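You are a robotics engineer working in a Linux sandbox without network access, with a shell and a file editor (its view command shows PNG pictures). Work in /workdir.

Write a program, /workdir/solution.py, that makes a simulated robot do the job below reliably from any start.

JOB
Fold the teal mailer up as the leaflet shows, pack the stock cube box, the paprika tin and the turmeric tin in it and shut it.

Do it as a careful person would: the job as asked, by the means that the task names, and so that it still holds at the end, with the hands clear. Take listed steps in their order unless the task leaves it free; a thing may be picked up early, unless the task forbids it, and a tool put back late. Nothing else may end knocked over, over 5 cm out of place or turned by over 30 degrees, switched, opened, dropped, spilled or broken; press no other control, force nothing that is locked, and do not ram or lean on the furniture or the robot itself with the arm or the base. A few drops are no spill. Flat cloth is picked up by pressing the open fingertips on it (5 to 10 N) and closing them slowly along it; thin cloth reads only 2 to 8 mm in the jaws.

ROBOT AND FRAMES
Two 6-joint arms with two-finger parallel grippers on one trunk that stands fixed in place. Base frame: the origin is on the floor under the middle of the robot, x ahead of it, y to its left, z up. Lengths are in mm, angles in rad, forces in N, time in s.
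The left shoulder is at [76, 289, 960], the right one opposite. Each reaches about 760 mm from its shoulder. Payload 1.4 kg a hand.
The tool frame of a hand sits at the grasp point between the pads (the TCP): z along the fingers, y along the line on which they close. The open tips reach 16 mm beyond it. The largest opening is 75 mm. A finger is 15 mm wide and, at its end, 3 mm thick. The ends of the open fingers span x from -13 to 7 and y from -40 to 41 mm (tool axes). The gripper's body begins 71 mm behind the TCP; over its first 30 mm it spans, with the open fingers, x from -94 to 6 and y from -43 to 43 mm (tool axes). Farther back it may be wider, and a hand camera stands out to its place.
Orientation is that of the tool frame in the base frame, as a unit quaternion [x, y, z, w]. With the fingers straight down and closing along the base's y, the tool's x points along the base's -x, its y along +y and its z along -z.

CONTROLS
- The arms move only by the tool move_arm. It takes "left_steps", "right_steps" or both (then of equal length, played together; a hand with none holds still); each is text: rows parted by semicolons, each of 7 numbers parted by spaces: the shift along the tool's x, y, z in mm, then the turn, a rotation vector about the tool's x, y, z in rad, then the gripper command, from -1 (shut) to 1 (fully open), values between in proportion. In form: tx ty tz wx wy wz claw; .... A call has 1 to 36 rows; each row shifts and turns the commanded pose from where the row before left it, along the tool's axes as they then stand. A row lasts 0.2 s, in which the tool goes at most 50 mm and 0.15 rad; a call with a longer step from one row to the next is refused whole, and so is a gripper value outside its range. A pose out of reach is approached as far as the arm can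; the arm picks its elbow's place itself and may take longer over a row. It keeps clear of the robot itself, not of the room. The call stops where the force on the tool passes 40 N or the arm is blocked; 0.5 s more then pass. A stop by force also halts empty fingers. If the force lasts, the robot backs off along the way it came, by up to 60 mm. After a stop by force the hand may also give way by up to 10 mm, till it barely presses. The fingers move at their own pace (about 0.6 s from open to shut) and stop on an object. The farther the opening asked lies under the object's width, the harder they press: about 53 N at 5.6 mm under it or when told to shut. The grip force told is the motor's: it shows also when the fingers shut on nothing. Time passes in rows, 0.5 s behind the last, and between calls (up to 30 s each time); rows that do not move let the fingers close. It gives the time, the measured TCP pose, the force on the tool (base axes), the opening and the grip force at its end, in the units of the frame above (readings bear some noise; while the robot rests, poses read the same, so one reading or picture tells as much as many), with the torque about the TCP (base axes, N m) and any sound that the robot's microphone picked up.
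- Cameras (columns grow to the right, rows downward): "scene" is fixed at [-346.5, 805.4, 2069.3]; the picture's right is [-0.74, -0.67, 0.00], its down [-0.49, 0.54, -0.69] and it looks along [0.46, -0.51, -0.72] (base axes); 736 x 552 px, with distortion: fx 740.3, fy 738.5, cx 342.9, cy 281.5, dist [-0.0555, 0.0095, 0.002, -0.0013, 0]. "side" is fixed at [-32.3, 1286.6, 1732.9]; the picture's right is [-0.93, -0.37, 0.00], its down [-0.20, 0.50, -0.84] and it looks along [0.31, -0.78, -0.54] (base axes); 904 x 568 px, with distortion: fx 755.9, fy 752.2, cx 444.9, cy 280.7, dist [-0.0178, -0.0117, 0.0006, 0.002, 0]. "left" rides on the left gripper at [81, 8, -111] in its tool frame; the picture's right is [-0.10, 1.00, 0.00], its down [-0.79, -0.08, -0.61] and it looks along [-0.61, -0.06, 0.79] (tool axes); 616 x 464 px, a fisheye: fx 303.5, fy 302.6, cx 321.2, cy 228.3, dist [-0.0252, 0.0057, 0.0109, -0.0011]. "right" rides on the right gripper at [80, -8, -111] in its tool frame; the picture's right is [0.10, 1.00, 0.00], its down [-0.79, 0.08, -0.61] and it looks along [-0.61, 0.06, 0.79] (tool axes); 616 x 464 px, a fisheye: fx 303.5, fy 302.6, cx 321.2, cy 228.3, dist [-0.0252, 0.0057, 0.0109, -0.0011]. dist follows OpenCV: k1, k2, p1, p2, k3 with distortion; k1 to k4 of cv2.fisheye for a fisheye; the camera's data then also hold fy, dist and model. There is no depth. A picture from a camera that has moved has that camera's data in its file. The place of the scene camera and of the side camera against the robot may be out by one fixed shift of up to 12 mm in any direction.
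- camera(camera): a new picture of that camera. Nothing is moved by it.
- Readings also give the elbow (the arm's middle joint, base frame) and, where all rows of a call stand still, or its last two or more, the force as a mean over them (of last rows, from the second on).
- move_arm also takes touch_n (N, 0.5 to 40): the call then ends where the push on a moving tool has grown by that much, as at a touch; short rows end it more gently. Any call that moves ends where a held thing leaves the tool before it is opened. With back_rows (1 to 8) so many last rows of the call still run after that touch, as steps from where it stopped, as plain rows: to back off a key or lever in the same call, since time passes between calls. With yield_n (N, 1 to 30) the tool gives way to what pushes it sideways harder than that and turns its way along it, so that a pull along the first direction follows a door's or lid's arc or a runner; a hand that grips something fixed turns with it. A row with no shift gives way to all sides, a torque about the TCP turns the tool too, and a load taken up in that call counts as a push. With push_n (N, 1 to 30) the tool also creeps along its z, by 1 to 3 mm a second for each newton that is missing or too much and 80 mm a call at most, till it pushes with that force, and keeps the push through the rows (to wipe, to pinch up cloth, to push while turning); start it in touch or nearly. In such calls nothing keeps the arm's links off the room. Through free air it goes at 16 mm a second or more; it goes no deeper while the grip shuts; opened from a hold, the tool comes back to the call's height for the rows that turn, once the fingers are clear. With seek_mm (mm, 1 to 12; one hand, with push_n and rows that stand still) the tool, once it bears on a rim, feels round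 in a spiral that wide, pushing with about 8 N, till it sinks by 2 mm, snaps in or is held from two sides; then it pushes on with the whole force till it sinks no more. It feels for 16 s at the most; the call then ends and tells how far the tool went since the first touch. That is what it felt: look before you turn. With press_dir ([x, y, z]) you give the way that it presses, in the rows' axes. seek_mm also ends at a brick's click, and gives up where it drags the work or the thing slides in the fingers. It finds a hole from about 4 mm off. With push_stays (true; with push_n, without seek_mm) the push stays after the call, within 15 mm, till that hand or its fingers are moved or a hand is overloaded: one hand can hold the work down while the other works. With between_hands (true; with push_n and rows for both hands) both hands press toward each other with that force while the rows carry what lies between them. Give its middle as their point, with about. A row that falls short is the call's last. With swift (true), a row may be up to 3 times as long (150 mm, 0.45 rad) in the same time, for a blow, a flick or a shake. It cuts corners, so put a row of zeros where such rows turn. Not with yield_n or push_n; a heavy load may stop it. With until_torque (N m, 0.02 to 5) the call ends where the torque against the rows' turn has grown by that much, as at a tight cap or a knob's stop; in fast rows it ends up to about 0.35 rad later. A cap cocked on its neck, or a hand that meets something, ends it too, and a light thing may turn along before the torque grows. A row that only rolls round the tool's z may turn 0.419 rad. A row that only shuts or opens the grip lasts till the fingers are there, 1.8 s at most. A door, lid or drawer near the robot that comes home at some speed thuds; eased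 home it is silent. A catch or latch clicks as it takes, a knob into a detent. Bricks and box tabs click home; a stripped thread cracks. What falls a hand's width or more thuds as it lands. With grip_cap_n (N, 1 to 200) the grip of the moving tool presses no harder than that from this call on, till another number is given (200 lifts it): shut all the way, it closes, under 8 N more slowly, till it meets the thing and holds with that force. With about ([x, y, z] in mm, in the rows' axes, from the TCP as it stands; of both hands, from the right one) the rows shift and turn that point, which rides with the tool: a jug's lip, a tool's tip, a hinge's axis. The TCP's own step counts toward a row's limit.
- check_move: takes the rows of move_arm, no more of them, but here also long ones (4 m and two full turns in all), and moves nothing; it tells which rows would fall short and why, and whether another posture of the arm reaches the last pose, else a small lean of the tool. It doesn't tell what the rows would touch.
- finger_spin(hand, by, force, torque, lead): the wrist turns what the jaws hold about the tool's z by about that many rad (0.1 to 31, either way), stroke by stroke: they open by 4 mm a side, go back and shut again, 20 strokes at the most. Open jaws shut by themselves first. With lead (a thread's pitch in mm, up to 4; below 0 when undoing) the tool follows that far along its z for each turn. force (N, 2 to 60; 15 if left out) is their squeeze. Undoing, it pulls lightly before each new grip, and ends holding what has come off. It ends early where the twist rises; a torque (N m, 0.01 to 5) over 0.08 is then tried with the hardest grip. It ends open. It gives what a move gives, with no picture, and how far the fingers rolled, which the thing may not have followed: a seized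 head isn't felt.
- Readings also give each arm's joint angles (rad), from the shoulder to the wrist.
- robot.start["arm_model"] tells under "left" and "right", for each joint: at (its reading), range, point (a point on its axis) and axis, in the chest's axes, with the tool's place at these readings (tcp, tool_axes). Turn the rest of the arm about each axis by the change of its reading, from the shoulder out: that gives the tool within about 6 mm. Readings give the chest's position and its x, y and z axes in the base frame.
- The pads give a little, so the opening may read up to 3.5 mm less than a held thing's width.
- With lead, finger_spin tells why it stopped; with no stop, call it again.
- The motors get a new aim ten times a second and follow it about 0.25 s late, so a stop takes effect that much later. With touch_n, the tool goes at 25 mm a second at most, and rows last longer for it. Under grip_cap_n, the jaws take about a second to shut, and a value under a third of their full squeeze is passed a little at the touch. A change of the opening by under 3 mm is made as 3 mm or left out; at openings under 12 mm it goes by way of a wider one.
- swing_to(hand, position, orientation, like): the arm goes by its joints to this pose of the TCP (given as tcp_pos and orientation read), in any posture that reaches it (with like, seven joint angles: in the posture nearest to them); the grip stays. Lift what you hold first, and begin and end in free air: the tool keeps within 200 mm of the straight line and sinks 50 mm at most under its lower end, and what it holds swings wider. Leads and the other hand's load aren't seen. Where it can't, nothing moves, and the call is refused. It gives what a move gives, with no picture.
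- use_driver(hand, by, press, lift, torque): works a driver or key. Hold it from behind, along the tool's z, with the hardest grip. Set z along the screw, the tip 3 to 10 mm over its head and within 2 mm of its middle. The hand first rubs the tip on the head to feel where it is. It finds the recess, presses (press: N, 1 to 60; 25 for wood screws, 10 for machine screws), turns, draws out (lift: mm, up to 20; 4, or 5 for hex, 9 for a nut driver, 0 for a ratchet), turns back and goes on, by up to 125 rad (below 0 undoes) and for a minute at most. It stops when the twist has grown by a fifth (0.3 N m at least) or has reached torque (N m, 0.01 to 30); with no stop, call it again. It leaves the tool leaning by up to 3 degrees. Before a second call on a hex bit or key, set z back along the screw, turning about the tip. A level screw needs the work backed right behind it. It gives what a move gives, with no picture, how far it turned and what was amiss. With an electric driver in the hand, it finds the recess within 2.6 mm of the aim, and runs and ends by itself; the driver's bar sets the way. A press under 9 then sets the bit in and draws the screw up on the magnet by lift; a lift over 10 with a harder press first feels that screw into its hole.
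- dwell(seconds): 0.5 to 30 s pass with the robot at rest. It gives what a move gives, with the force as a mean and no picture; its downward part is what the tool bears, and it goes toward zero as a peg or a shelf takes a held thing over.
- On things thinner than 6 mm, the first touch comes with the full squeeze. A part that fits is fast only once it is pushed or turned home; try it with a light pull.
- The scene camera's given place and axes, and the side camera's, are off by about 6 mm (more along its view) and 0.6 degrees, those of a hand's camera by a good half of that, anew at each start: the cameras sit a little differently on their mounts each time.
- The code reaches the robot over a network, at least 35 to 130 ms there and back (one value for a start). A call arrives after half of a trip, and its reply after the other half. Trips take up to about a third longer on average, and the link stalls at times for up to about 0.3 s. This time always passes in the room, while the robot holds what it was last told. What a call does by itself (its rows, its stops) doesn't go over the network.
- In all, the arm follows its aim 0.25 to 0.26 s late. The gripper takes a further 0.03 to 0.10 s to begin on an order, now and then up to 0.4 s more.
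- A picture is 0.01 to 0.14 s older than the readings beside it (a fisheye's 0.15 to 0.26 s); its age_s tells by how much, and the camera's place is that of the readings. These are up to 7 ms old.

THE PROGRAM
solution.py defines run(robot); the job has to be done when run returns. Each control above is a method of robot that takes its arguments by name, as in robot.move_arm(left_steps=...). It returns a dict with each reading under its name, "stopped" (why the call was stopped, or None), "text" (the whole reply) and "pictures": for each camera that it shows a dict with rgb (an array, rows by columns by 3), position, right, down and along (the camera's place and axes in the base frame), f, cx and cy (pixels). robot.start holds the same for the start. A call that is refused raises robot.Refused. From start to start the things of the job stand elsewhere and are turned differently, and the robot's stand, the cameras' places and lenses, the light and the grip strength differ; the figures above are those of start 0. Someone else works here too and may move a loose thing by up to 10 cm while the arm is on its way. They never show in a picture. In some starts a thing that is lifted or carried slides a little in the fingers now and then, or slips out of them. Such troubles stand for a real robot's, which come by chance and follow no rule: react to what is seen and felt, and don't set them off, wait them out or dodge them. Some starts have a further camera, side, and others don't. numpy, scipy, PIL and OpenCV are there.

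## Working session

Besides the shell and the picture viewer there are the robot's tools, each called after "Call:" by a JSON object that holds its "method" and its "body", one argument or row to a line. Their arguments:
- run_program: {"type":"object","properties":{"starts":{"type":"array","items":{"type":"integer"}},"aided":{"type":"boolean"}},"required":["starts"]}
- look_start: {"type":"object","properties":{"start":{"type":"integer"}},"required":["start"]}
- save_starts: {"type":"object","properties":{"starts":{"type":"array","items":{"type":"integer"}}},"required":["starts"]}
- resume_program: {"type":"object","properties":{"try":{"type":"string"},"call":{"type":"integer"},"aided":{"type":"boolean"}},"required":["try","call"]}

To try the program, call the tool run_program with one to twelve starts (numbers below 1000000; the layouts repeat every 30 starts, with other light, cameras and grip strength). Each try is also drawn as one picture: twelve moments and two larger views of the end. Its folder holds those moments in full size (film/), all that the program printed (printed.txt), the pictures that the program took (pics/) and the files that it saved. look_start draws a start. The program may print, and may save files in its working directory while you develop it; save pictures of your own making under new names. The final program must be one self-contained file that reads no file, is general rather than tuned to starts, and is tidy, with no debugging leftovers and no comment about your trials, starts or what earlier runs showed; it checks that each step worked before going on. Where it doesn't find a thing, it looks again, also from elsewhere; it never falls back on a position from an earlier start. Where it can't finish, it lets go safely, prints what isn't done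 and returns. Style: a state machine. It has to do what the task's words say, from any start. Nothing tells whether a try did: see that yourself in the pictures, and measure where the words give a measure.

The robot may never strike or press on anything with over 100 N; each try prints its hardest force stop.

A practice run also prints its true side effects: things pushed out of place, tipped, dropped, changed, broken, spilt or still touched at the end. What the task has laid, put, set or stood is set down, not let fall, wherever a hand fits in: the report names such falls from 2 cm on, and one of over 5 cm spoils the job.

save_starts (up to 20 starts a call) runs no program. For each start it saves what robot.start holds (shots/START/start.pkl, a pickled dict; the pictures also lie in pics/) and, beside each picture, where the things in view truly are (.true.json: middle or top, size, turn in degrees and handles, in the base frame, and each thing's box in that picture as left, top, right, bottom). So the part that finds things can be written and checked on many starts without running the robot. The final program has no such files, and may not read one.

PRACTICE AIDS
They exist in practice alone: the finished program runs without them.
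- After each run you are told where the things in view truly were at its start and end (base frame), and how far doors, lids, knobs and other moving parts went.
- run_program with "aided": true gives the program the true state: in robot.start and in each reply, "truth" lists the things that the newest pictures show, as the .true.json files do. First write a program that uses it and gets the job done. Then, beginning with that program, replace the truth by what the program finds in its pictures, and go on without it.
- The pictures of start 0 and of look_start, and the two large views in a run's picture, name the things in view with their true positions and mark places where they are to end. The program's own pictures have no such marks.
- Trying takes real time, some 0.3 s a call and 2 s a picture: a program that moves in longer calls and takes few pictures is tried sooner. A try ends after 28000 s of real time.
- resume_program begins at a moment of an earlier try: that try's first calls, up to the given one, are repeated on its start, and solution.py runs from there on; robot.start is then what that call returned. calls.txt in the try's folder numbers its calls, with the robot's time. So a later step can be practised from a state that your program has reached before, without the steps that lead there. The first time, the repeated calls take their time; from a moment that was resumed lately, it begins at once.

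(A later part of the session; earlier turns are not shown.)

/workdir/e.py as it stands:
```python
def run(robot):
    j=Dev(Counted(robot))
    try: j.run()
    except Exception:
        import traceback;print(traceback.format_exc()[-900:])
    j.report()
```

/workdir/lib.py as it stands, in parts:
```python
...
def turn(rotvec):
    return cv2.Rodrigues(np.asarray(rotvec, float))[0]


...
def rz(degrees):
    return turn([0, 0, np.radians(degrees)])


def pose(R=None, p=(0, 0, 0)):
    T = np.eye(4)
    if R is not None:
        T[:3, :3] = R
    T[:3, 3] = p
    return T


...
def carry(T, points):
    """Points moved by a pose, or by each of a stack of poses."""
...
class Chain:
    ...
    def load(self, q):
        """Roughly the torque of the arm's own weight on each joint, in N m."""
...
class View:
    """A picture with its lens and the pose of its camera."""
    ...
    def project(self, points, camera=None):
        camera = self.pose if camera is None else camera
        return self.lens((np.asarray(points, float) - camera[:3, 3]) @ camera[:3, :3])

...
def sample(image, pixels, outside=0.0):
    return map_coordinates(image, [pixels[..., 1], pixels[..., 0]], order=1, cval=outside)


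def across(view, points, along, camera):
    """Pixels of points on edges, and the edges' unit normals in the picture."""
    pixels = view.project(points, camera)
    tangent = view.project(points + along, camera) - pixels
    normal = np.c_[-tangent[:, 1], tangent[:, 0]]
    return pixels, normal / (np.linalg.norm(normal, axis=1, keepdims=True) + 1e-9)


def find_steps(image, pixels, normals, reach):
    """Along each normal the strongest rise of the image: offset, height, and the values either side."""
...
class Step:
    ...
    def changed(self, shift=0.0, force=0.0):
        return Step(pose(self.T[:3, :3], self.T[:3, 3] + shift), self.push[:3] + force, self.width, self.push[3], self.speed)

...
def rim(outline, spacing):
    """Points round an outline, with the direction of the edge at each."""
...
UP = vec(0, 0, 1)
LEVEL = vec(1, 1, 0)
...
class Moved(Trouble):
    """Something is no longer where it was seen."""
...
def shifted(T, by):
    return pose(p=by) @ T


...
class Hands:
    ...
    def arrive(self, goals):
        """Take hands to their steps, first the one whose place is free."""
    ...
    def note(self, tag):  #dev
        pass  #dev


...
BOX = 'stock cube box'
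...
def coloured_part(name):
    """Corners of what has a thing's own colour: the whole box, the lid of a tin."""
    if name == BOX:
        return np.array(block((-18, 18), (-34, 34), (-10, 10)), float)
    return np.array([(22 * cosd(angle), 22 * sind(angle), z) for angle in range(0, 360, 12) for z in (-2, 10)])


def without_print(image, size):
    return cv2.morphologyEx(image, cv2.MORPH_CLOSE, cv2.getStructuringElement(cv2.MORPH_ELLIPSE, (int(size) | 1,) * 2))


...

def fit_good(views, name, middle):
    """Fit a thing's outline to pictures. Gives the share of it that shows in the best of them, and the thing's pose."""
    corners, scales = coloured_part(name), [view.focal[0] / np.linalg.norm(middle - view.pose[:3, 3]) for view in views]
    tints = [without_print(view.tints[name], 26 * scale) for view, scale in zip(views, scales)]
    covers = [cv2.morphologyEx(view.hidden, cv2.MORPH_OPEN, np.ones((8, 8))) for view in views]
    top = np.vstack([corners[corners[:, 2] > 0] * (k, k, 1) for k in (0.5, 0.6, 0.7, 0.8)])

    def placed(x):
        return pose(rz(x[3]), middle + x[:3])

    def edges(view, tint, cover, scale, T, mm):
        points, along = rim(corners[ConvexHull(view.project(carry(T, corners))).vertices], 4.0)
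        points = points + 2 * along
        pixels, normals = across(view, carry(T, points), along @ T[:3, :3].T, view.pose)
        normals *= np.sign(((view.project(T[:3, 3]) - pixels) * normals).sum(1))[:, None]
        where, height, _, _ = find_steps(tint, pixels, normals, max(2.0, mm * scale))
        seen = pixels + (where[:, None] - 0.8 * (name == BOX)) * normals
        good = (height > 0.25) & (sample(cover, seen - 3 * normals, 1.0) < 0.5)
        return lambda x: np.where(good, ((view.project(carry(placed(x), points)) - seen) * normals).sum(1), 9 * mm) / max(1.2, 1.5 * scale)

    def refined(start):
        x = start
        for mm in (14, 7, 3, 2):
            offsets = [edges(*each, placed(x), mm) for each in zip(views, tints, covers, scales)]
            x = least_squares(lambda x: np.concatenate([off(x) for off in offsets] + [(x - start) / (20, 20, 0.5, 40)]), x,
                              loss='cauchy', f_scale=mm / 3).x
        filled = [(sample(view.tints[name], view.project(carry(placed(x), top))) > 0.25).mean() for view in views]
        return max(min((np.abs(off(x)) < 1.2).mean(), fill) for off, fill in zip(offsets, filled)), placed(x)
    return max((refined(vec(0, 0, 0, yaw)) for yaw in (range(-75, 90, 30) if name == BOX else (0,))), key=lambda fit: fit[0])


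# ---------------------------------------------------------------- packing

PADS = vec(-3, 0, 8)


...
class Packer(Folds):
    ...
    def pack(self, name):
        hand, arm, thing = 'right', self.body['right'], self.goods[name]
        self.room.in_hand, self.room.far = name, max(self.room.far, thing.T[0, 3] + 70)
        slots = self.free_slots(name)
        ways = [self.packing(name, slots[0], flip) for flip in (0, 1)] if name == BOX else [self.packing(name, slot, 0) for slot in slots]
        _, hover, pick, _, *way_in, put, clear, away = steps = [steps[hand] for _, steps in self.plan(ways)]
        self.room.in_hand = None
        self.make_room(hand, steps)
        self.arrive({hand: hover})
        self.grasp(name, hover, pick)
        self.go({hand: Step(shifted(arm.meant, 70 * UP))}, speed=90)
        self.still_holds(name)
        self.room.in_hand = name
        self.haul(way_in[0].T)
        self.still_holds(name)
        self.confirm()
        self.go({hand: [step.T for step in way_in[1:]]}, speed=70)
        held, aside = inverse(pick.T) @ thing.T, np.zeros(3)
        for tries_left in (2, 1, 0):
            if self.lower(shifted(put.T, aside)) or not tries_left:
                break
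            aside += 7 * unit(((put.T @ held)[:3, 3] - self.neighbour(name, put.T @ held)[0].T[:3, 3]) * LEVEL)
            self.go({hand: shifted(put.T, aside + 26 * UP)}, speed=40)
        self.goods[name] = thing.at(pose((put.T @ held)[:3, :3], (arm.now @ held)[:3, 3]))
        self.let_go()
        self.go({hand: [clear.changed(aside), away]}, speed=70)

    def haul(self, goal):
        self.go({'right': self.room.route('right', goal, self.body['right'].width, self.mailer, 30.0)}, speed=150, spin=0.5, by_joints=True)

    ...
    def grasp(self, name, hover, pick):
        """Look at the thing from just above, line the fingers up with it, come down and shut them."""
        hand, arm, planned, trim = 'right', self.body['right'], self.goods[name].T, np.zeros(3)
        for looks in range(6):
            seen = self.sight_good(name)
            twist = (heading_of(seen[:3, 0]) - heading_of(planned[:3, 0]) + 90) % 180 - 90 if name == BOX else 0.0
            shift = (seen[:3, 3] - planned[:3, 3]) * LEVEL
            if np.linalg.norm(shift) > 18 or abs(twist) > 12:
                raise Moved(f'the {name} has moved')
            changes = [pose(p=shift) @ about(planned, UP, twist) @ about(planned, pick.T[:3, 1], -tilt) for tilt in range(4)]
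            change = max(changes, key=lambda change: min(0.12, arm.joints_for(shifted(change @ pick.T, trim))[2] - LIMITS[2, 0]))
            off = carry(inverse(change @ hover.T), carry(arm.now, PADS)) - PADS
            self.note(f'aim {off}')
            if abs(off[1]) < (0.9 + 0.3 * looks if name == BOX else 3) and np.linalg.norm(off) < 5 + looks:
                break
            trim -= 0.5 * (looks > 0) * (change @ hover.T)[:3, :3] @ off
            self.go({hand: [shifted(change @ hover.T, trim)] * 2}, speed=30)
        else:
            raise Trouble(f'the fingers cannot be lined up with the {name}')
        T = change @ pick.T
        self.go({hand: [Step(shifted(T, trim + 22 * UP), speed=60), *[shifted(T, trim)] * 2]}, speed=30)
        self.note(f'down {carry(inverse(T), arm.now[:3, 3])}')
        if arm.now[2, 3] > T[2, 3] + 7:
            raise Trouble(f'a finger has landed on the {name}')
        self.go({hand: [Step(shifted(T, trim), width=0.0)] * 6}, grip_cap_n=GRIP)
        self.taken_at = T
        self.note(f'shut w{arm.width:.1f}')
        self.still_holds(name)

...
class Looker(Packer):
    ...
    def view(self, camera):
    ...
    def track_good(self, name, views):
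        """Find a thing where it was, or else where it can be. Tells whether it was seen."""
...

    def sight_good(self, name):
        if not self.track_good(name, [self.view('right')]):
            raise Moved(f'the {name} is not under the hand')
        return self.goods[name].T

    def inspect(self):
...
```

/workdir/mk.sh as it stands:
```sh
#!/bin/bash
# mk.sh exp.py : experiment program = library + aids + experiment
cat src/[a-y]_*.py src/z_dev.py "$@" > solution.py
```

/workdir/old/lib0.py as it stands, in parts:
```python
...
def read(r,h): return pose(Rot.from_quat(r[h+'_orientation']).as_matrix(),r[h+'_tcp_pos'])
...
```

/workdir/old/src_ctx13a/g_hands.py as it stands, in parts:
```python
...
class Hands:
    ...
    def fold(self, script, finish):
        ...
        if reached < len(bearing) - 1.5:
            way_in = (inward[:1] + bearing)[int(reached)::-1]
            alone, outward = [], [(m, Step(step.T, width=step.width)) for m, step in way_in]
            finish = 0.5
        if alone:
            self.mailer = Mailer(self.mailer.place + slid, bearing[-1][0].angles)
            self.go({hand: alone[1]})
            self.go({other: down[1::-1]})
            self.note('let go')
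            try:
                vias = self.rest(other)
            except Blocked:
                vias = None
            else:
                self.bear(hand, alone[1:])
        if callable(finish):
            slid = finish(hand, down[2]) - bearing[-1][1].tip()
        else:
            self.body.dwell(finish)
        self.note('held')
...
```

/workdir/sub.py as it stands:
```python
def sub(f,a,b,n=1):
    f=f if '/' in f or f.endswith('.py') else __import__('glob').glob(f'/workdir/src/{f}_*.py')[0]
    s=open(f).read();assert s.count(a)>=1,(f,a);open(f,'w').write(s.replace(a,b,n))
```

View /tmp/v.png

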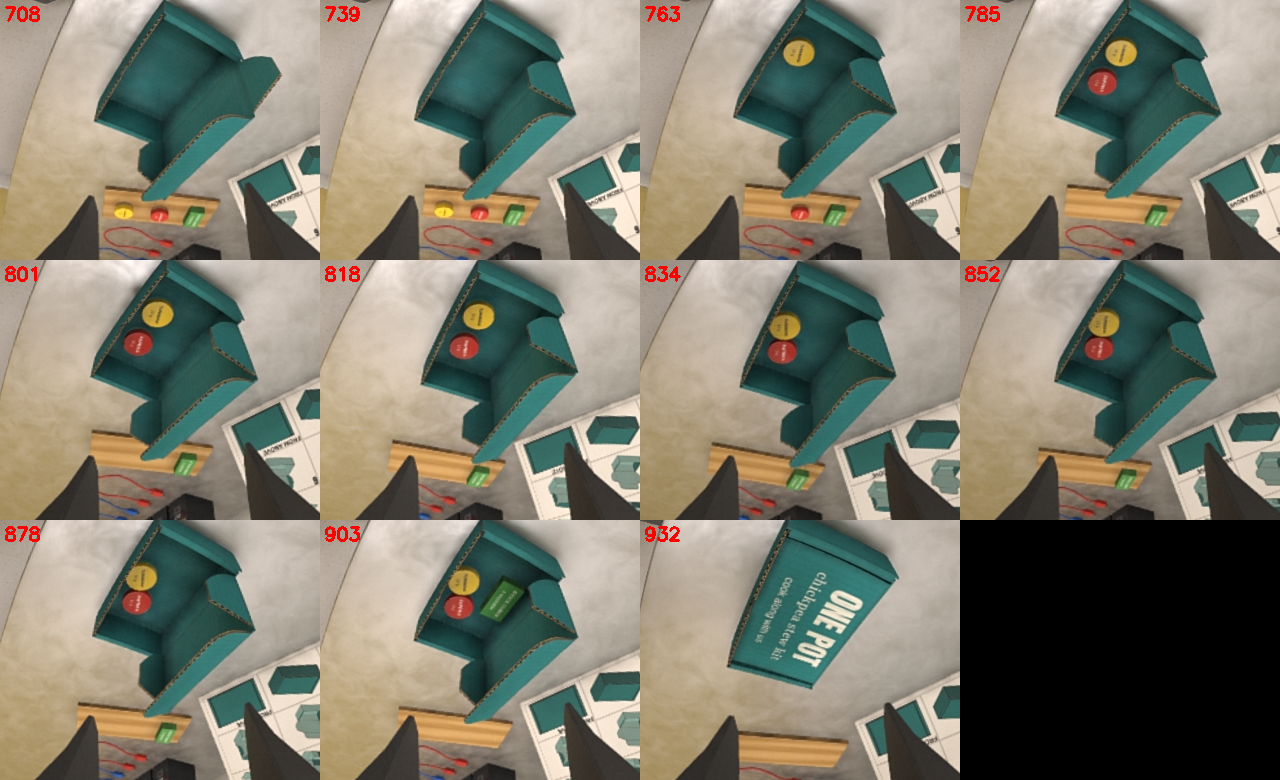

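```bash
cd /workdir; cp -r src bak/src_103; cat > /tmp/e1.py <<'EOF'
exec(open('/workdir/sub.py').read())
s=open('src/i_goods.py').read()
i=s.index('def fit_good')
s=s[:i]+'''def fit_good(views, name, middle):
    """Fit a thing that lies level at a known height. Gives the share of its outline that shows, and its pose."""
    return fit_outline(views, name, [pose(rz(yaw), middle) for yaw in (range(-75, 90, 30) if name == BOX else (0,))], 0.5, 0.1)


def fit_outline(views, name, starts, rise, tilt):
    """Fit a thing's outline to pictures from several first poses, from which it may rise and tilt by about so much."""
    corners, give = coloured_part(name), (20, 20, rise, tilt, tilt, 40)
    scales = [view.focal[0] / np.linalg.norm((starts[0] - view.pose)[:3, 3]) for view in views]
    tints = [without_print(view.tints[name], 26 * scale) for view, scale in zip(views, scales)]
    faces = [tint if name == BOX and scale > 1.5 else view.tints[name] for view, tint, scale in zip(views, tints, scales)]
    covers = [cv2.morphologyEx(view.hidden, cv2.MORPH_OPEN, np.ones((8, 8))) for view in views]
    top = np.vstack([corners[corners[:, 2] > 0] * (k, k, 1) for k in (0.5, 0.6, 0.7, 0.8)])

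    def edges(view, tint, cover, scale, T, mm):
        points, along = rim(corners[ConvexHull(view.project(carry(T, corners))).vertices], 4.0)
        points = points + 2 * along
        pixels, normals = across(view, carry(T, points), along @ T[:3, :3].T, view.pose)
        normals *= np.sign(((view.project(T[:3, 3]) - pixels) * normals).sum(1))[:, None]
        where, height, _, _ = find_steps(tint, pixels, normals, max(2.0, mm * scale))
        seen = pixels + (where[:, None] - 0.8 * (name == BOX)) * normals
        good = (height > 0.25) & (sample(cover, seen - 3 * normals, 1.0) < 0.5)
        return lambda T: np.where(good, ((view.project(carry(T, points)) - seen) * normals).sum(1), 9 * mm) / max(1.2, 1.5 * scale)

    def refined(start):
        def placed(x, tilted=1):
            return pose(turn(np.radians(x[3:] * (tilted, tilted, name == BOX))) @ start[:3, :3], start[:3, 3] + x[:3])
        x = np.zeros(6)
        for mm in (14, 7, 3, 2):
            offsets = [edges(*each, placed(x), mm) for each in zip(views, tints, covers, scales)]
            x = least_squares(lambda x: np.concatenate([off(placed(x)) for off in offsets] + [x / give]), x, loss='cauchy', f_scale=mm / 3).x
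        filled = [(sample(face, view.project(carry(placed(x), top))) > 0.25).mean() for view, face in zip(views, faces)]
        return max(min((np.abs(off(placed(x))) < 1.2).mean(), fill) for off, fill in zip(offsets, filled)), placed(x, 0)
    return max(map(refined, starts), key=itemgetter(0))
'''
open('src/i_goods.py','w').write(s)
sub('l','''    def sight_good(self, name):
        if not self.track_good(name, [self.view('right')]):
            raise Moved(f'the {name} is not under the hand')
        return self.goods[name].T
''','''    def sight_good(self, name, expected):
        """A thing's pose as the right hand sees it from close by, so with that hand's own errors in it."""
        share, T = fit_outline([self.view('right')], name, [shifted(expected, w * UP) for w in (0, -10, 10)], 4.0, 1.5)
        self.note(f'sighted {share:.2f} {(T - expected)[:3, 3]}')
        if share < 0.5:
            raise Moved(f'the {name} is not under the hand')
        return T
''')
sub('j','''        hand, arm, planned, trim = 'right', self.body['right'], self.goods[name].T, np.zeros(3)
        for looks in range(6):
            seen = self.sight_good(name)
''','''        hand, arm, trim = 'right', self.body['right'], np.zeros(3)
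        seen = planned = self.goods[name].T
        for looks in range(6):
            seen = self.sight_good(name, seen)
''')
sub('j','''            shift = (seen[:3, 3] - planned[:3, 3]) * LEVEL
            if np.linalg.norm(shift) > 18 or abs(twist) > 12:''','''            shift = (seen - planned)[:3, 3]
            if np.linalg.norm(shift) > 28 or abs(twist) > 12:''')
EOF
python3 /tmp/e1.py; cat src/[a-y]_*.py > lib.py; cat > /tmp/g10.py <<'EOF'
exec(open('/workdir/vis.py').read());exec(open('/workdir/off.py').read())
import json,os
cv2.setNumThreads(1)
items=pickle.load(open('/tmp/close.pkl','rb'));k=int(sys.argv[1]);out=[]
for f,name,g,lean in items[k::2]:
    J=json.load(open(f[:-3]+'json'));v=View({**J,'rgb':cv2.imread(f)[...,::-1]})
    t0=time.time()
    s,G=fit_outline([v],name,[pose(rz(y),g+d) for d in((0,0,0),(12,0,-8),(0,0,-15)) for y in ((-30,-10,10,30) if name==BOX else (0,))],20,3);s,G=fit_outline([v],name,[G],20,3)
    rng=np.random.default_rng(1);starts=[pose(rz(rng.uniform(-5,5))@G[:3,:3],G[:3,3]+rng.uniform(-1,1,3)*(12,10,14)) for _ in range(4)]
    line=f'{f[14:17]} {f[-13:-10]} {name[:4]} {lean:.0f} {s:.2f} z{(G[:3,3]-g)[2]:.0f}'
    for rise,tilt in((4,1.5),(8,3),(8,.1)):
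        t0=time.time();R=[fit_outline([v],name,[shifted(p,w*UP) for w in(0,-10,10)],rise,tilt) for p in starts];line+=' | '+' '.join(f'{100*a:.0f}:{np.linalg.norm(T[:3,3]-G[:3,3]):.0f}' for a,T in R)
    print(line,f'{(time.time()-t0)/4:.1f}s',flush=True)
EOF
(python3 /tmp/g10.py 0 > /tmp/o0.txt &  python3 /tmp/g10.py 1 > /tmp/o1.txt; wait); sort /tmp/o0.txt /tmp/o1.txt
```

```text
210 686 turm 34 1.00 z-3 | 100:0 100:0 100:0 100:0 | 100:0 100:0 100:0 100:0 | 100:0 100:1 100:0 100:1 0.1s
210 736 papr 34 0.94 z-4 | 94:0 94:0 94:0 94:0 | 94:0 93:0 94:0 93:0 | 94:0 94:0 94:0 94:0 0.1s
210 738 papr 33 0.95 z-2 | 94:0 94:0 94:0 94:0 | 94:0 93:0 94:0 94:0 | 94:0 94:0 94:0 94:0 0.1s
210 761 stoc 47 1.00 z-2 | 100:0 100:0 100:0 100:0 | 100:0 100:0 100:0 100:0 | 100:0 100:0 100:0 100:0 0.1s
210 763 stoc 47 1.00 z-3 | 100:0 100:0 100:0 100:0 | 100:0 100:0 100:0 100:0 | 100:0 100:0 100:0 100:0 0.1s
213 796 turm 39 1.00 z-9 | 100:0 100:0 100:0 100:0 | 100:0 100:0 100:0 100:0 | 100:0 100:0 100:0 100:0 0.1s
213 798 turm 39 1.00 z-10 | 100:0 100:0 100:0 100:0 | 100:0 100:0 100:0 100:0 | 100:0 100:0 100:0 100:0 0.1s
213 837 papr 34 0.96 z-4 | 97:0 96:0 96:0 96:0 | 96:0 96:0 97:0 96:0 | 94:0 96:0 94:0 95:0 0.1s
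213 839 papr 34 0.96 z-4 | 97:0 96:1 97:0 96:0 | 96:0 96:0 97:0 96:0 | 96:0 97:0 96:0 97:0 0.1s
213 862 stoc 46 1.00 z-10 | 100:0 100:0 100:0 100:0 | 100:0 100:0 100:0 100:0 | 94:1 94:1 94:1 94:1 0.1s
213 864 stoc 46 1.00 z-8 | 100:0 100:0 100:0 100:0 | 100:0 100:0 100:0 100:0 | 94:1 94:1 94:1 94:1 0.1s
213 877 stoc 46 1.00 z-6 | 100:0 100:0 100:0 100:0 | 100:0 100:0 100:0 100:0 | 94:1 94:1 94:1 94:1 0.1s
213 879 stoc 46 1.00 z-3 | 100:0 100:0 100:0 100:0 | 100:0 100:0 100:0 100:0 | 94:1 94:1 94:1 94:1 0.1s
216 765 turm 31 0.83 z-1 | 86:0 82:0 82:0 86:0 | 86:0 82:0 83:0 86:0 | 86:0 82:0 82:0 86:0 0.1s
216 767 turm 31 0.83 z-0 | 83:0 83:0 83:0 86:1 | 83:0 83:0 82:0 86:0 | 85:0 83:0 83:0 86:0 0.1s
216 769 turm 32 0.88 z-2 | 88:0 89:0 83:0 91:0 | 88:0 88:0 83:0 91:0 | 88:0 88:0 83:0 91:0 0.1s
216 792 papr 37 0.89 z9 | 89:0 91:1 89:0 91:1 | 89:0 91:0 90:0 91:0 | 90:1 92:1 90:1 91:1 0.1s
216 794 papr 37 0.89 z9 | 89:0 92:0 89:0 91:1 | 89:0 92:0 89:0 90:0 | 90:1 92:1 90:1 91:1 0.1s
216 796 papr 37 0.89 z8 | 89:0 92:1 90:0 91:1 | 89:0 91:0 89:0 91:0 | 90:1 92:1 90:1 92:1 0.1s
216 809 papr 38 0.93 z-1 | 92:0 92:0 92:0 92:0 | 92:0 92:0 92:0 92:0 | 92:1 92:1 92:1 92:1 0.1s
216 811 papr 38 0.92 z-0 | 92:0 92:0 92:0 92:0 | 92:0 93:0 92:0 92:0 | 92:1 92:1 92:1 92:1 0.1s
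216 813 papr 39 0.93 z-5 | 92:0 92:0 92:0 92:0 | 92:0 92:0 92:0 92:0 | 92:1 92:1 92:1 92:1 0.1s
216 815 papr 39 0.91 z-4 | 91:0 92:0 91:0 92:0 | 91:0 92:0 91:0 92:0 | 91:1 93:1 92:1 92:1 0.1s
216 855 stoc 44 1.00 z-2 | 100:0 100:0 100:0 100:0 | 100:0 100:0 100:0 100:0 | 100:0 100:0 100:0 100:0 0.1s
216 857 stoc 44 1.00 z-0 | 100:0 100:0 100:0 100:0 | 100:0 100:0 100:0 100:0 | 100:0 100:0 100:0 100:0 0.1s
217 697 turm 35 0.95 z-12 | 95:0 95:0 95:0 95:0 | 95:0 97:0 95:0 97:0 | 97:1 95:1 97:1 95:1 0.1s
217 699 turm 34 0.97 z-9 | 97:0 98:0 97:0 98:0 | 97:0 98:0 97:0 98:0 | 98:1 99:1 97:1 98:1 0.1s
217 722 papr 35 0.95 z-11 | 95:0 94:0 95:0 94:0 | 95:0 94:0 96:0 94:0 | 92:0 93:0 92:0 93:0 0.1s
217 724 papr 35 0.83 z-11 | 83:0 84:0 82:0 84:0 | 83:0 83:0 83:0 83:0 | 83:1 83:1 83:1 83:1 0.1s
217 747 stoc 47 0.94 z-3 | 94:0 94:0 94:0 94:0 | 94:0 94:0 94:0 94:0 | 94:1 94:1 94:1 94:1 0.1s
217 749 stoc 48 0.98 z-3 | 98:0 98:0 98:0 98:0 | 98:0 98:0 98:0 98:0 | 95:0 95:0 95:0 97:0 0.1s
219 692 stoc 49 1.00 z3 | 100:0 100:0 100:0 100:0 | 100:0 100:0 100:0 100:0 | 100:1 100:1 100:1 100:1 0.1s
219 694 stoc 50 0.95 z-5 | 94:0 94:0 94:0 94:0 | 95:0 95:0 95:0 95:0 | 94:1 94:1 94:1 94:1 0.1s
219 729 papr 38 0.95 z-9 | 95:0 93:1 95:0 93:0 | 95:0 93:0 95:0 93:0 | 94:4 93:3 94:4 93:3 0.1s
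219 731 papr 38 0.96 z-11 | 95:0 93:0 95:0 93:0 | 95:0 93:0 95:0 92:0 | 93:3 94:3 93:3 94:3 0.1s
219 754 turm 52 1.00 z-15 | 100:0 100:0 100:0 100:0 | 100:0 100:0 100:0 100:0 | 100:4 100:4 100:4 100:4 0.1s
219 756 turm 51 0.97 z4 | 98:0 98:0 98:0 98:0 | 98:0 98:0 98:0 98:0 | 89:5 89:5 98:5 88:5 0.1s
219 768 turm 51 1.00 z-12 | 100:0 100:0 100:0 100:0 | 100:0 100:0 100:0 100:0 | 100:4 100:4 100:4 100:4 0.1s
219 770 turm 51 1.00 z1 | 100:0 100:0 100:0 100:0 | 100:0 100:0 100:0 100:0 | 88:5 91:5 95:6 88:5 0.1s
219 782 turm 51 1.00 z-11 | 100:0 100:0 100:0 100:0 | 100:0 100:0 100:0 100:0 | 100:3 100:3 100:4 100:3 0.1s
219 784 turm 51 1.00 z3 | 100:0 100:0 100:0 100:0 | 100:0 100:0 100:0 100:0 | 86:5 88:4 91:5 88:4 0.1s
219 796 turm 51 1.00 z-14 | 100:0 100:0 100:0 100:0 | 100:0 100:0 100:0 100:0 | 100:4 100:4 100:4 100:4 0.1s
219 798 turm 51 0.94 z9 | 94:0 95:0 94:0 95:0 | 94:0 95:0 94:0 95:0 | 79:4 79:4 83:5 79:4 0.1s
219 810 turm 51 1.00 z-15 | 100:0 100:0 100:0 100:0 | 100:0 100:0 100:0 100:0 | 100:4 100:4 100:4 100:4 0.1s
219 812 turm 50 1.00 z7 | 100:0 99:0 100:0 99:0 | 99:0 99:0 100:0 99:0 | 94:5 97:5 100:5 94:5 0.1s
221 744 turm 34 1.00 z-2 | 100:0 100:1 100:0 100:1 | 100:0 100:0 100:0 100:0 | 100:1 100:1 100:1 100:1 0.1s
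221 746 turm 34 1.00 z0 | 100:0 100:1 100:0 100:0 | 100:0 100:0 100:0 100:0 | 100:1 100:1 100:1 100:1 0.1s
221 768 papr 34 0.93 z-4 | 93:0 92:0 93:0 92:0 | 93:0 92:0 94:0 91:0 | 92:1 92:1 92:0 92:1 0.1s
221 884 stoc 47 1.00 z-2 | 100:0 100:0 100:0 100:0 | 100:0 100:0 100:0 100:0 | 100:0 100:0 100:0 100:0 0.1s
221 886 stoc 47 1.00 z0 | 100:0 100:0 100:0 100:0 | 100:0 100:0 100:0 100:0 | 100:0 100:0 100:0 100:0 0.1s
225 794 turm 32 1.00 z-3 | 100:0 100:0 100:0 100:0 | 100:0 100:0 100:0 100:0 | 100:1 100:1 100:1 100:1 0.1s
225 817 papr 32 0.90 z-4 | 91:1 92:1 91:0 92:1 | 90:0 92:0 91:0 92:0 | 91:1 92:1 92:1 92:1 0.1s
225 819 papr 32 0.89 z-2 | 90:0 91:1 90:0 90:1 | 90:0 91:0 90:0 91:0 | 90:1 92:1 90:1 90:1 0.1s
225 842 stoc 50 0.97 z-6 | 97:0 97:0 97:0 97:0 | 97:0 97:0 97:0 97:0 | 97:0 97:0 97:0 97:0 0.1s
225 844 stoc 50 1.00 z-2 | 100:0 100:0 100:0 100:0 | 100:0 100:0 100:0 100:0 | 100:0 100:0 100:0 100:0 0.1s
227 737 turm 32 0.94 z-9 | 94:0 95:0 94:0 95:0 | 94:0 95:1 94:1 97:0 | 94:1 94:1 94:1 95:1 0.1s
227 757 turm 32 0.97 z-4 | 97:0 95:1 97:0 95:0 | 97:0 95:0 97:0 97:1 | 97:1 95:1 97:1 95:2 0.1s
227 781 papr 32 0.96 z-12 | 96:0 95:1 96:0 95:0 | 96:0 96:0 95:0 95:0 | 95:2 95:2 95:1 95:2 0.1s
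227 783 papr 32 0.93 z-11 | 94:0 94:1 94:0 94:1 | 93:0 94:0 94:0 94:0 | 95:2 94:2 95:2 94:2 0.1s
227 806 stoc 45 1.00 z-4 | 100:0 100:0 100:0 100:0 | 100:0 100:0 100:0 100:0 | 100:1 100:1 100:1 100:1 0.1s
227 808 stoc 44 1.00 z-1 | 100:0 100:0 100:0 100:0 | 100:0 100:0 100:0 100:0 | 100:0 100:0 100:0 100:0 0.1s
227 810 stoc 44 1.00 z-7 | 100:0 100:0 100:0 100:0 | 100:0 100:0 100:0 100:0 | 100:0 100:1 100:0 100:1 0.1s
231 858 stoc 45 1.00 z-3 | 100:0 100:0 100:0 100:0 | 100:0 100:0 100:0 100:0 | 94:1 94:1 94:1 94:1 0.1s
231 860 stoc 45 1.00 z-2 | 100:0 100:0 100:0 100:0 | 100:0 100:0 100:0 100:0 | 94:1 94:1 94:1 94:1 0.1s
231 883 papr 30 0.95 z-2 | 95:0 95:1 94:0 95:0 | 95:0 95:0 94:0 95:0 | 96:3 96:3 95:3 96:3 0.1s
231 885 papr 30 0.94 z-3 | 94:0 95:0 94:0 95:0 | 94:0 95:0 94:0 95:0 | 94:3 95:3 94:3 96:3 0.1s
231 908 turm 27 1.00 z-6 | 100:1 100:1 100:0 100:1 | 100:0 100:0 100:0 100:0 | 100:2 100:2 100:2 100:2 0.1s
231 910 turm 27 1.00 z-2 | 100:0 100:1 100:0 100:1 | 100:0 100:0 100:0 100:0 | 100:3 100:3 100:3 100:3 0.1s
237 716 turm 36 1.00 z-2 | 100:0 100:0 100:1 100:0 | 100:0 100:0 100:0 100:0 | 100:1 100:1 100:1 100:1 0.1s
237 718 turm 36 1.00 z-2 | 100:0 100:0 100:1 100:0 | 100:0 100:0 100:0 100:0 | 100:1 100:1 100:1 100:1 0.1s
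237 786 papr 36 0.95 z-6 | 94:0 94:0 94:1 94:0 | 95:0 97:0 95:0 95:0 | 94:1 95:1 94:1 95:1 0.1s
237 798 papr 36 0.94 z2 | 93:0 95:0 93:1 95:0 | 94:0 95:0 94:0 95:0 | 94:2 94:2 94:2 95:2 0.1s
237 800 papr 36 0.93 z2 | 93:0 93:0 93:1 93:0 | 93:0 92:0 93:0 93:0 | 94:1 94:1 94:1 94:1 0.1s
237 824 stoc 49 0.77 z-3 | 77:0 81:0 76:0 79:0 | 77:0 81:0 76:0 79:0 | 77:1 82:1 77:1 76:1 0.1s
```

```bash
cd /workdir; cat src/c_arm.py
```

```text
# ---------------------------------------------------------------- arms

ERROR_SIZE = np.r_[np.radians([1.0, 1.5, 1.5, 3, 3, 5]), [4, 4, 4], np.radians([0.5, 0.5, 0.5]),
                   np.radians([0.01, 0.1, 0.2, 0.4, 0.4, 0.1]), np.radians([0.08] * 6)]


class Trouble(Exception):
    """A step did not work out."""


class Arm:
    """One arm with its calibration. Poses are true poses; joint angles are the motors' readings."""

    def __init__(self, hand, reading):
        self.hand = hand
        self.chain = Chain(SIDE[hand])
        self.errors = np.zeros(len(ERROR_SIZE))
        self.mount = MOUNTS[hand]
        self.take_in(reading)
        self.rebase(self.read)
        self.claw = float(np.clip(self.width / 37.5 - 1, -1, 1))

    def take_in(self, reading):
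        self.read = pose(Rotation.from_quat(reading[self.hand + '_orientation']).as_matrix(),
                         reading[self.hand + '_tcp_pos'])
        self.q = np.delete(reading[self.hand + '_joint angles'], 2)
        self.width = reading[self.hand + '_gripper_width']
        self.force = vec(*reading[self.hand + '_ft_force'])

    def rebase(self, sent):
        """Go on from where the arm stands; sent is the command that the robot now has for it."""
        self.sent, self.aim = sent, self.q.copy()
        self.lead, self.push, self.torque = np.zeros(6), np.zeros(4), np.zeros(6)

    def strain(self):
        """On which side of its play each joint lies, from -1 to 1."""
        return np.clip((self.chain.solve(self.sent) - self.q - self.torque / STIFFNESS) / (0.5 * FRICTION), -1, 1)

    def stand(self, errors):
        return pose(p=self.chain.shoulder) @ nudge(errors[6:12]) @ pose(p=-self.chain.shoulder)

    def true_pose(self, q, strain, errors=None, load=None):
        e = self.errors if errors is None else errors
        load = self.chain.load(q) if load is None else load
        return self.stand(e) @ self.chain.forward(q + e[:6] + e[12:18] * load + e[18:] * strain)[0]

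    def joints_for(self, T, sag=True):
        e = self.errors
        q = self.chain.solve(inverse(self.stand(e)) @ T) - e[:6]
        return q - e[12:18] * self.chain.load(q) if sag else q

    @property
    def now(self):
        return self.true_pose(self.q - FLEX * self.torque, self.strain())

    @property
    def meant(self):
        return self.true_pose(self.aim, np.zeros(6))

    def order(self, q, push):
        """The pose to command so that the joints come to q while the fingertips push with a force."""
        self.lead = np.clip(self.lead + (q - self.aim) / np.radians(0.12), -1, 1)
        self.aim, self.push = q, push
        self.torque = self.chain.torques(q, push)
        return self.chain.reachable(q + (FRICTION - self.errors[18:]) * self.lead + self.torque * (1 / STIFFNESS + FLEX))


class Step:
    """A waypoint: a tool pose, the force that the fingertips exert there, and the opening in mm."""

    def __init__(self, T, push=(0, 0, 0), width=None, offset=0.0, speed=None):
        self.T, self.push, self.width, self.speed = T, vec(*push, offset), width, speed

    def changed(self, shift=0.0, force=0.0):
        return Step(pose(self.T[:3, :3], self.T[:3, 3] + shift), self.push[:3] + force, self.width, self.push[3], self.speed)

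    def towards(self, other, t):
        push = self.push + t * (other.push - self.push)
        return Step(blend(self.T, other.T, t), push[:3], self.width + t * (other.width - self.width), push[3], other.speed)

    def tip(self, T=None):
        return carry(self.T if T is None else T, TIP + (0, self.push[3], 0))


class Body:
    """Both arms, moved along paths of true poses."""

    def __init__(self, robot):
        self.robot = robot
        self.reading = robot.start
        self.arms = {hand: Arm(hand, robot.start) for hand in SIDE}
        self.clicks = 0
        self.sounds = []  #dev

    def __getitem__(self, hand):
        return self.arms[hand]

    def hear(self, reading):
        self.reading = reading
        for arm in self.arms.values():
            arm.take_in(reading)
        self.clicks += sum(line.count('click') for line in reading['text'].split('\n') if 'heard' in line)
        self.sounds += [line for line in reading['text'].split('\n') if 'heard' in line]  #dev

    def dwell(self, seconds):
        self.hear(self.robot.dwell(seconds=seconds))

    def align(self):
        """Rows are steps from a command that stops leave uncertain. A swing in free air sets it to a known pose again."""
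        for hand, arm in self.arms.items():
            with suppress(self.robot.Refused):
                self.hear(self.robot.swing_to(hand=hand, position=arm.sent[:3, 3].tolist(), like=np.insert(arm.q, 2, 0).tolist(),
                                              orientation=Rotation.from_matrix(arm.sent[:3, :3]).as_quat().tolist()))

    def play(self, rows, **options):
        """Play rows of (joints, push, claw) for one hand or both. Something slipping from the fingers does not end them."""
        orders = [{hand: (arm.order(*rows[hand][i][:2]), rows[hand][i][2]) if hand in rows else (arm.sent, arm.claw)
                   for hand, arm in self.arms.items()} for i in range(len(next(iter(rows.values()))))]
        slips = 0
        while orders:
            text, left_after, sent = {hand: [] for hand in SIDE}, [], []
            while len(left_after) < 36 and (not left_after or left_after[-1]):
                rest = left_after[-1] if left_after else orders
                gaps = [apart(self[hand].sent, T) for hand, (T, _) in rest[0].items()]
                parts = int(max(max(mm / 48, rad / 0.145) for mm, rad in gaps)) + 1
                for hand, (T, claw) in rest[0].items():
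                    arm, T = self[hand], blend(self[hand].sent, T, 1 / parts)
                    D = inverse(arm.sent) @ T
                    text[hand].append(' '.join(f'{v:.5f}' for v in (*D[:3, 3], *rotvec(D[:3, :3]), claw)))
                    arm.sent, arm.claw = T, claw
                left_after.append(rest[parts == 1:])
                sent.append({hand: arm.sent for hand, arm in self.arms.items()})
            self.hear(self.robot.move_arm(**{hand + '_steps': ';'.join(text[hand]) for hand in SIDE}, **options))
            short = [line for line in self.reading['text'].split('\n') if 'out of reach' in line]
            stop = short[0] if short else self.reading['stopped']
            slipped = re.search(r'row (\d+).*left the tool', stop or '')
            if slipped and slips < 5:
                slips, orders = slips + 1, ([orders] + left_after)[int(slipped[1]) - 1]
                for arm in self.arms.values():
                    arm.sent = arm.read
            elif stop:
                for hand, arm in self.arms.items():
                    if f'({hand} hand): the arm was blocked' in stop and arm.torque.any():
                        arm.chain.most_give = max(68.0, arm.chain.most_give - 8)
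                    kept = short and (hand not in stop or arm.torque.any())
                    arm.rebase(sent[int(re.search(r'row (\d+)', stop)[1]) - 1][hand] if kept else arm.read)
                raise Trouble(stop)
            else:
                orders = left_after[-1]

    def move(self, paths, speed=90, spin=0.6, by_joints=False, **options):
        """Take hands through lists of waypoints, in step with each other."""
        paths = {hand: [s if isinstance(s, Step) else Step(s) for s in (p if isinstance(p, list) else [p])]
                 for hand, p in paths.items()}
        rows = {hand: [] for hand in paths}
        last = {hand: (self[hand].meant, self[hand].aim, self[hand].push, self[hand].claw) for hand in paths}
        for i in range(max(map(len, paths.values()))):
            goals = {hand: path[min(i, len(path) - 1)] for hand, path in paths.items()}
            count = 1
            for hand, goal in goals.items():
                mm, rad = apart(last[hand][0], goal.T)
                newton = np.linalg.norm((goal.push - last[hand][2])[:3])
                pace = goal.speed or speed
                count = max(count, int(np.ceil(max((mm + newton) / pace, rad / spin, newton / 15) / 0.2)) + 3 * by_joints)
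            for hand, goal in goals.items():
                T, q, push, claw = last[hand]
                end = self[hand].joints_for(goal.T)
                shut = claw if goal.width is None else float(np.clip(goal.width / 37.5 - 1, -1, 1))
                for t in np.arange(1, count + 1) / count:
                    joints = q + (end - q) * t * t * (3 - 2 * t) if by_joints else self[hand].joints_for(blend(T, goal.T, t))
                    if leeway(joints) < min(-0.12, leeway(q) - 0.02):
                        raise Trouble(f'the {hand} hand cannot reach {np.round(goal.T[:3, 3])}')
                    rows[hand].append((joints, push + (goal.push - push) * t, claw + (shut - claw) * t))
                last[hand] = (goal.T, end, goal.push, shut)
        self.play(rows, **options)

    def look(self, camera):
        view = View(self.robot.camera(camera=camera)['pictures'][camera])
        view.name = camera
        if camera in SIDE:
            arm = self[camera]
            view.q, view.strain, view.width = arm.q.copy(), arm.strain(), arm.width
            view.pose = arm.now @ arm.mount
        return view
```

```bash
cd /workdir; cat > /tmp/e2.py <<'EOF'
exec(open('/workdir/sub.py').read())
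sub('j','''        self.arrive({hand: hover})
''','''        self.note('room')
        self.arrive({hand: hover})
        self.note('hover')
''')
sub('j','''        self.room.in_hand = name
        self.haul(way_in[0].T)
''','''        self.room.in_hand = name
        self.note('lifted')
        self.haul(way_in[0].T)
        self.note('hauled')
''')
sub('j','''        self.go({hand: [step.T for step in way_in[1:]]}, speed=70)
''','''        self.go({hand: [step.T for step in way_in[1:]]}, speed=70)
        self.note('in')
''')
sub('j','''        self.go({hand: [clear.changed(aside), away]}, speed=70)
''','''        self.note('let go')
        self.go({hand: [clear.changed(aside), away]}, speed=70)
        self.note('away')
''')
EOF
python3 /tmp/e2.py; ./mk.sh x_dev.py e.py
```

```text
(no output)
```

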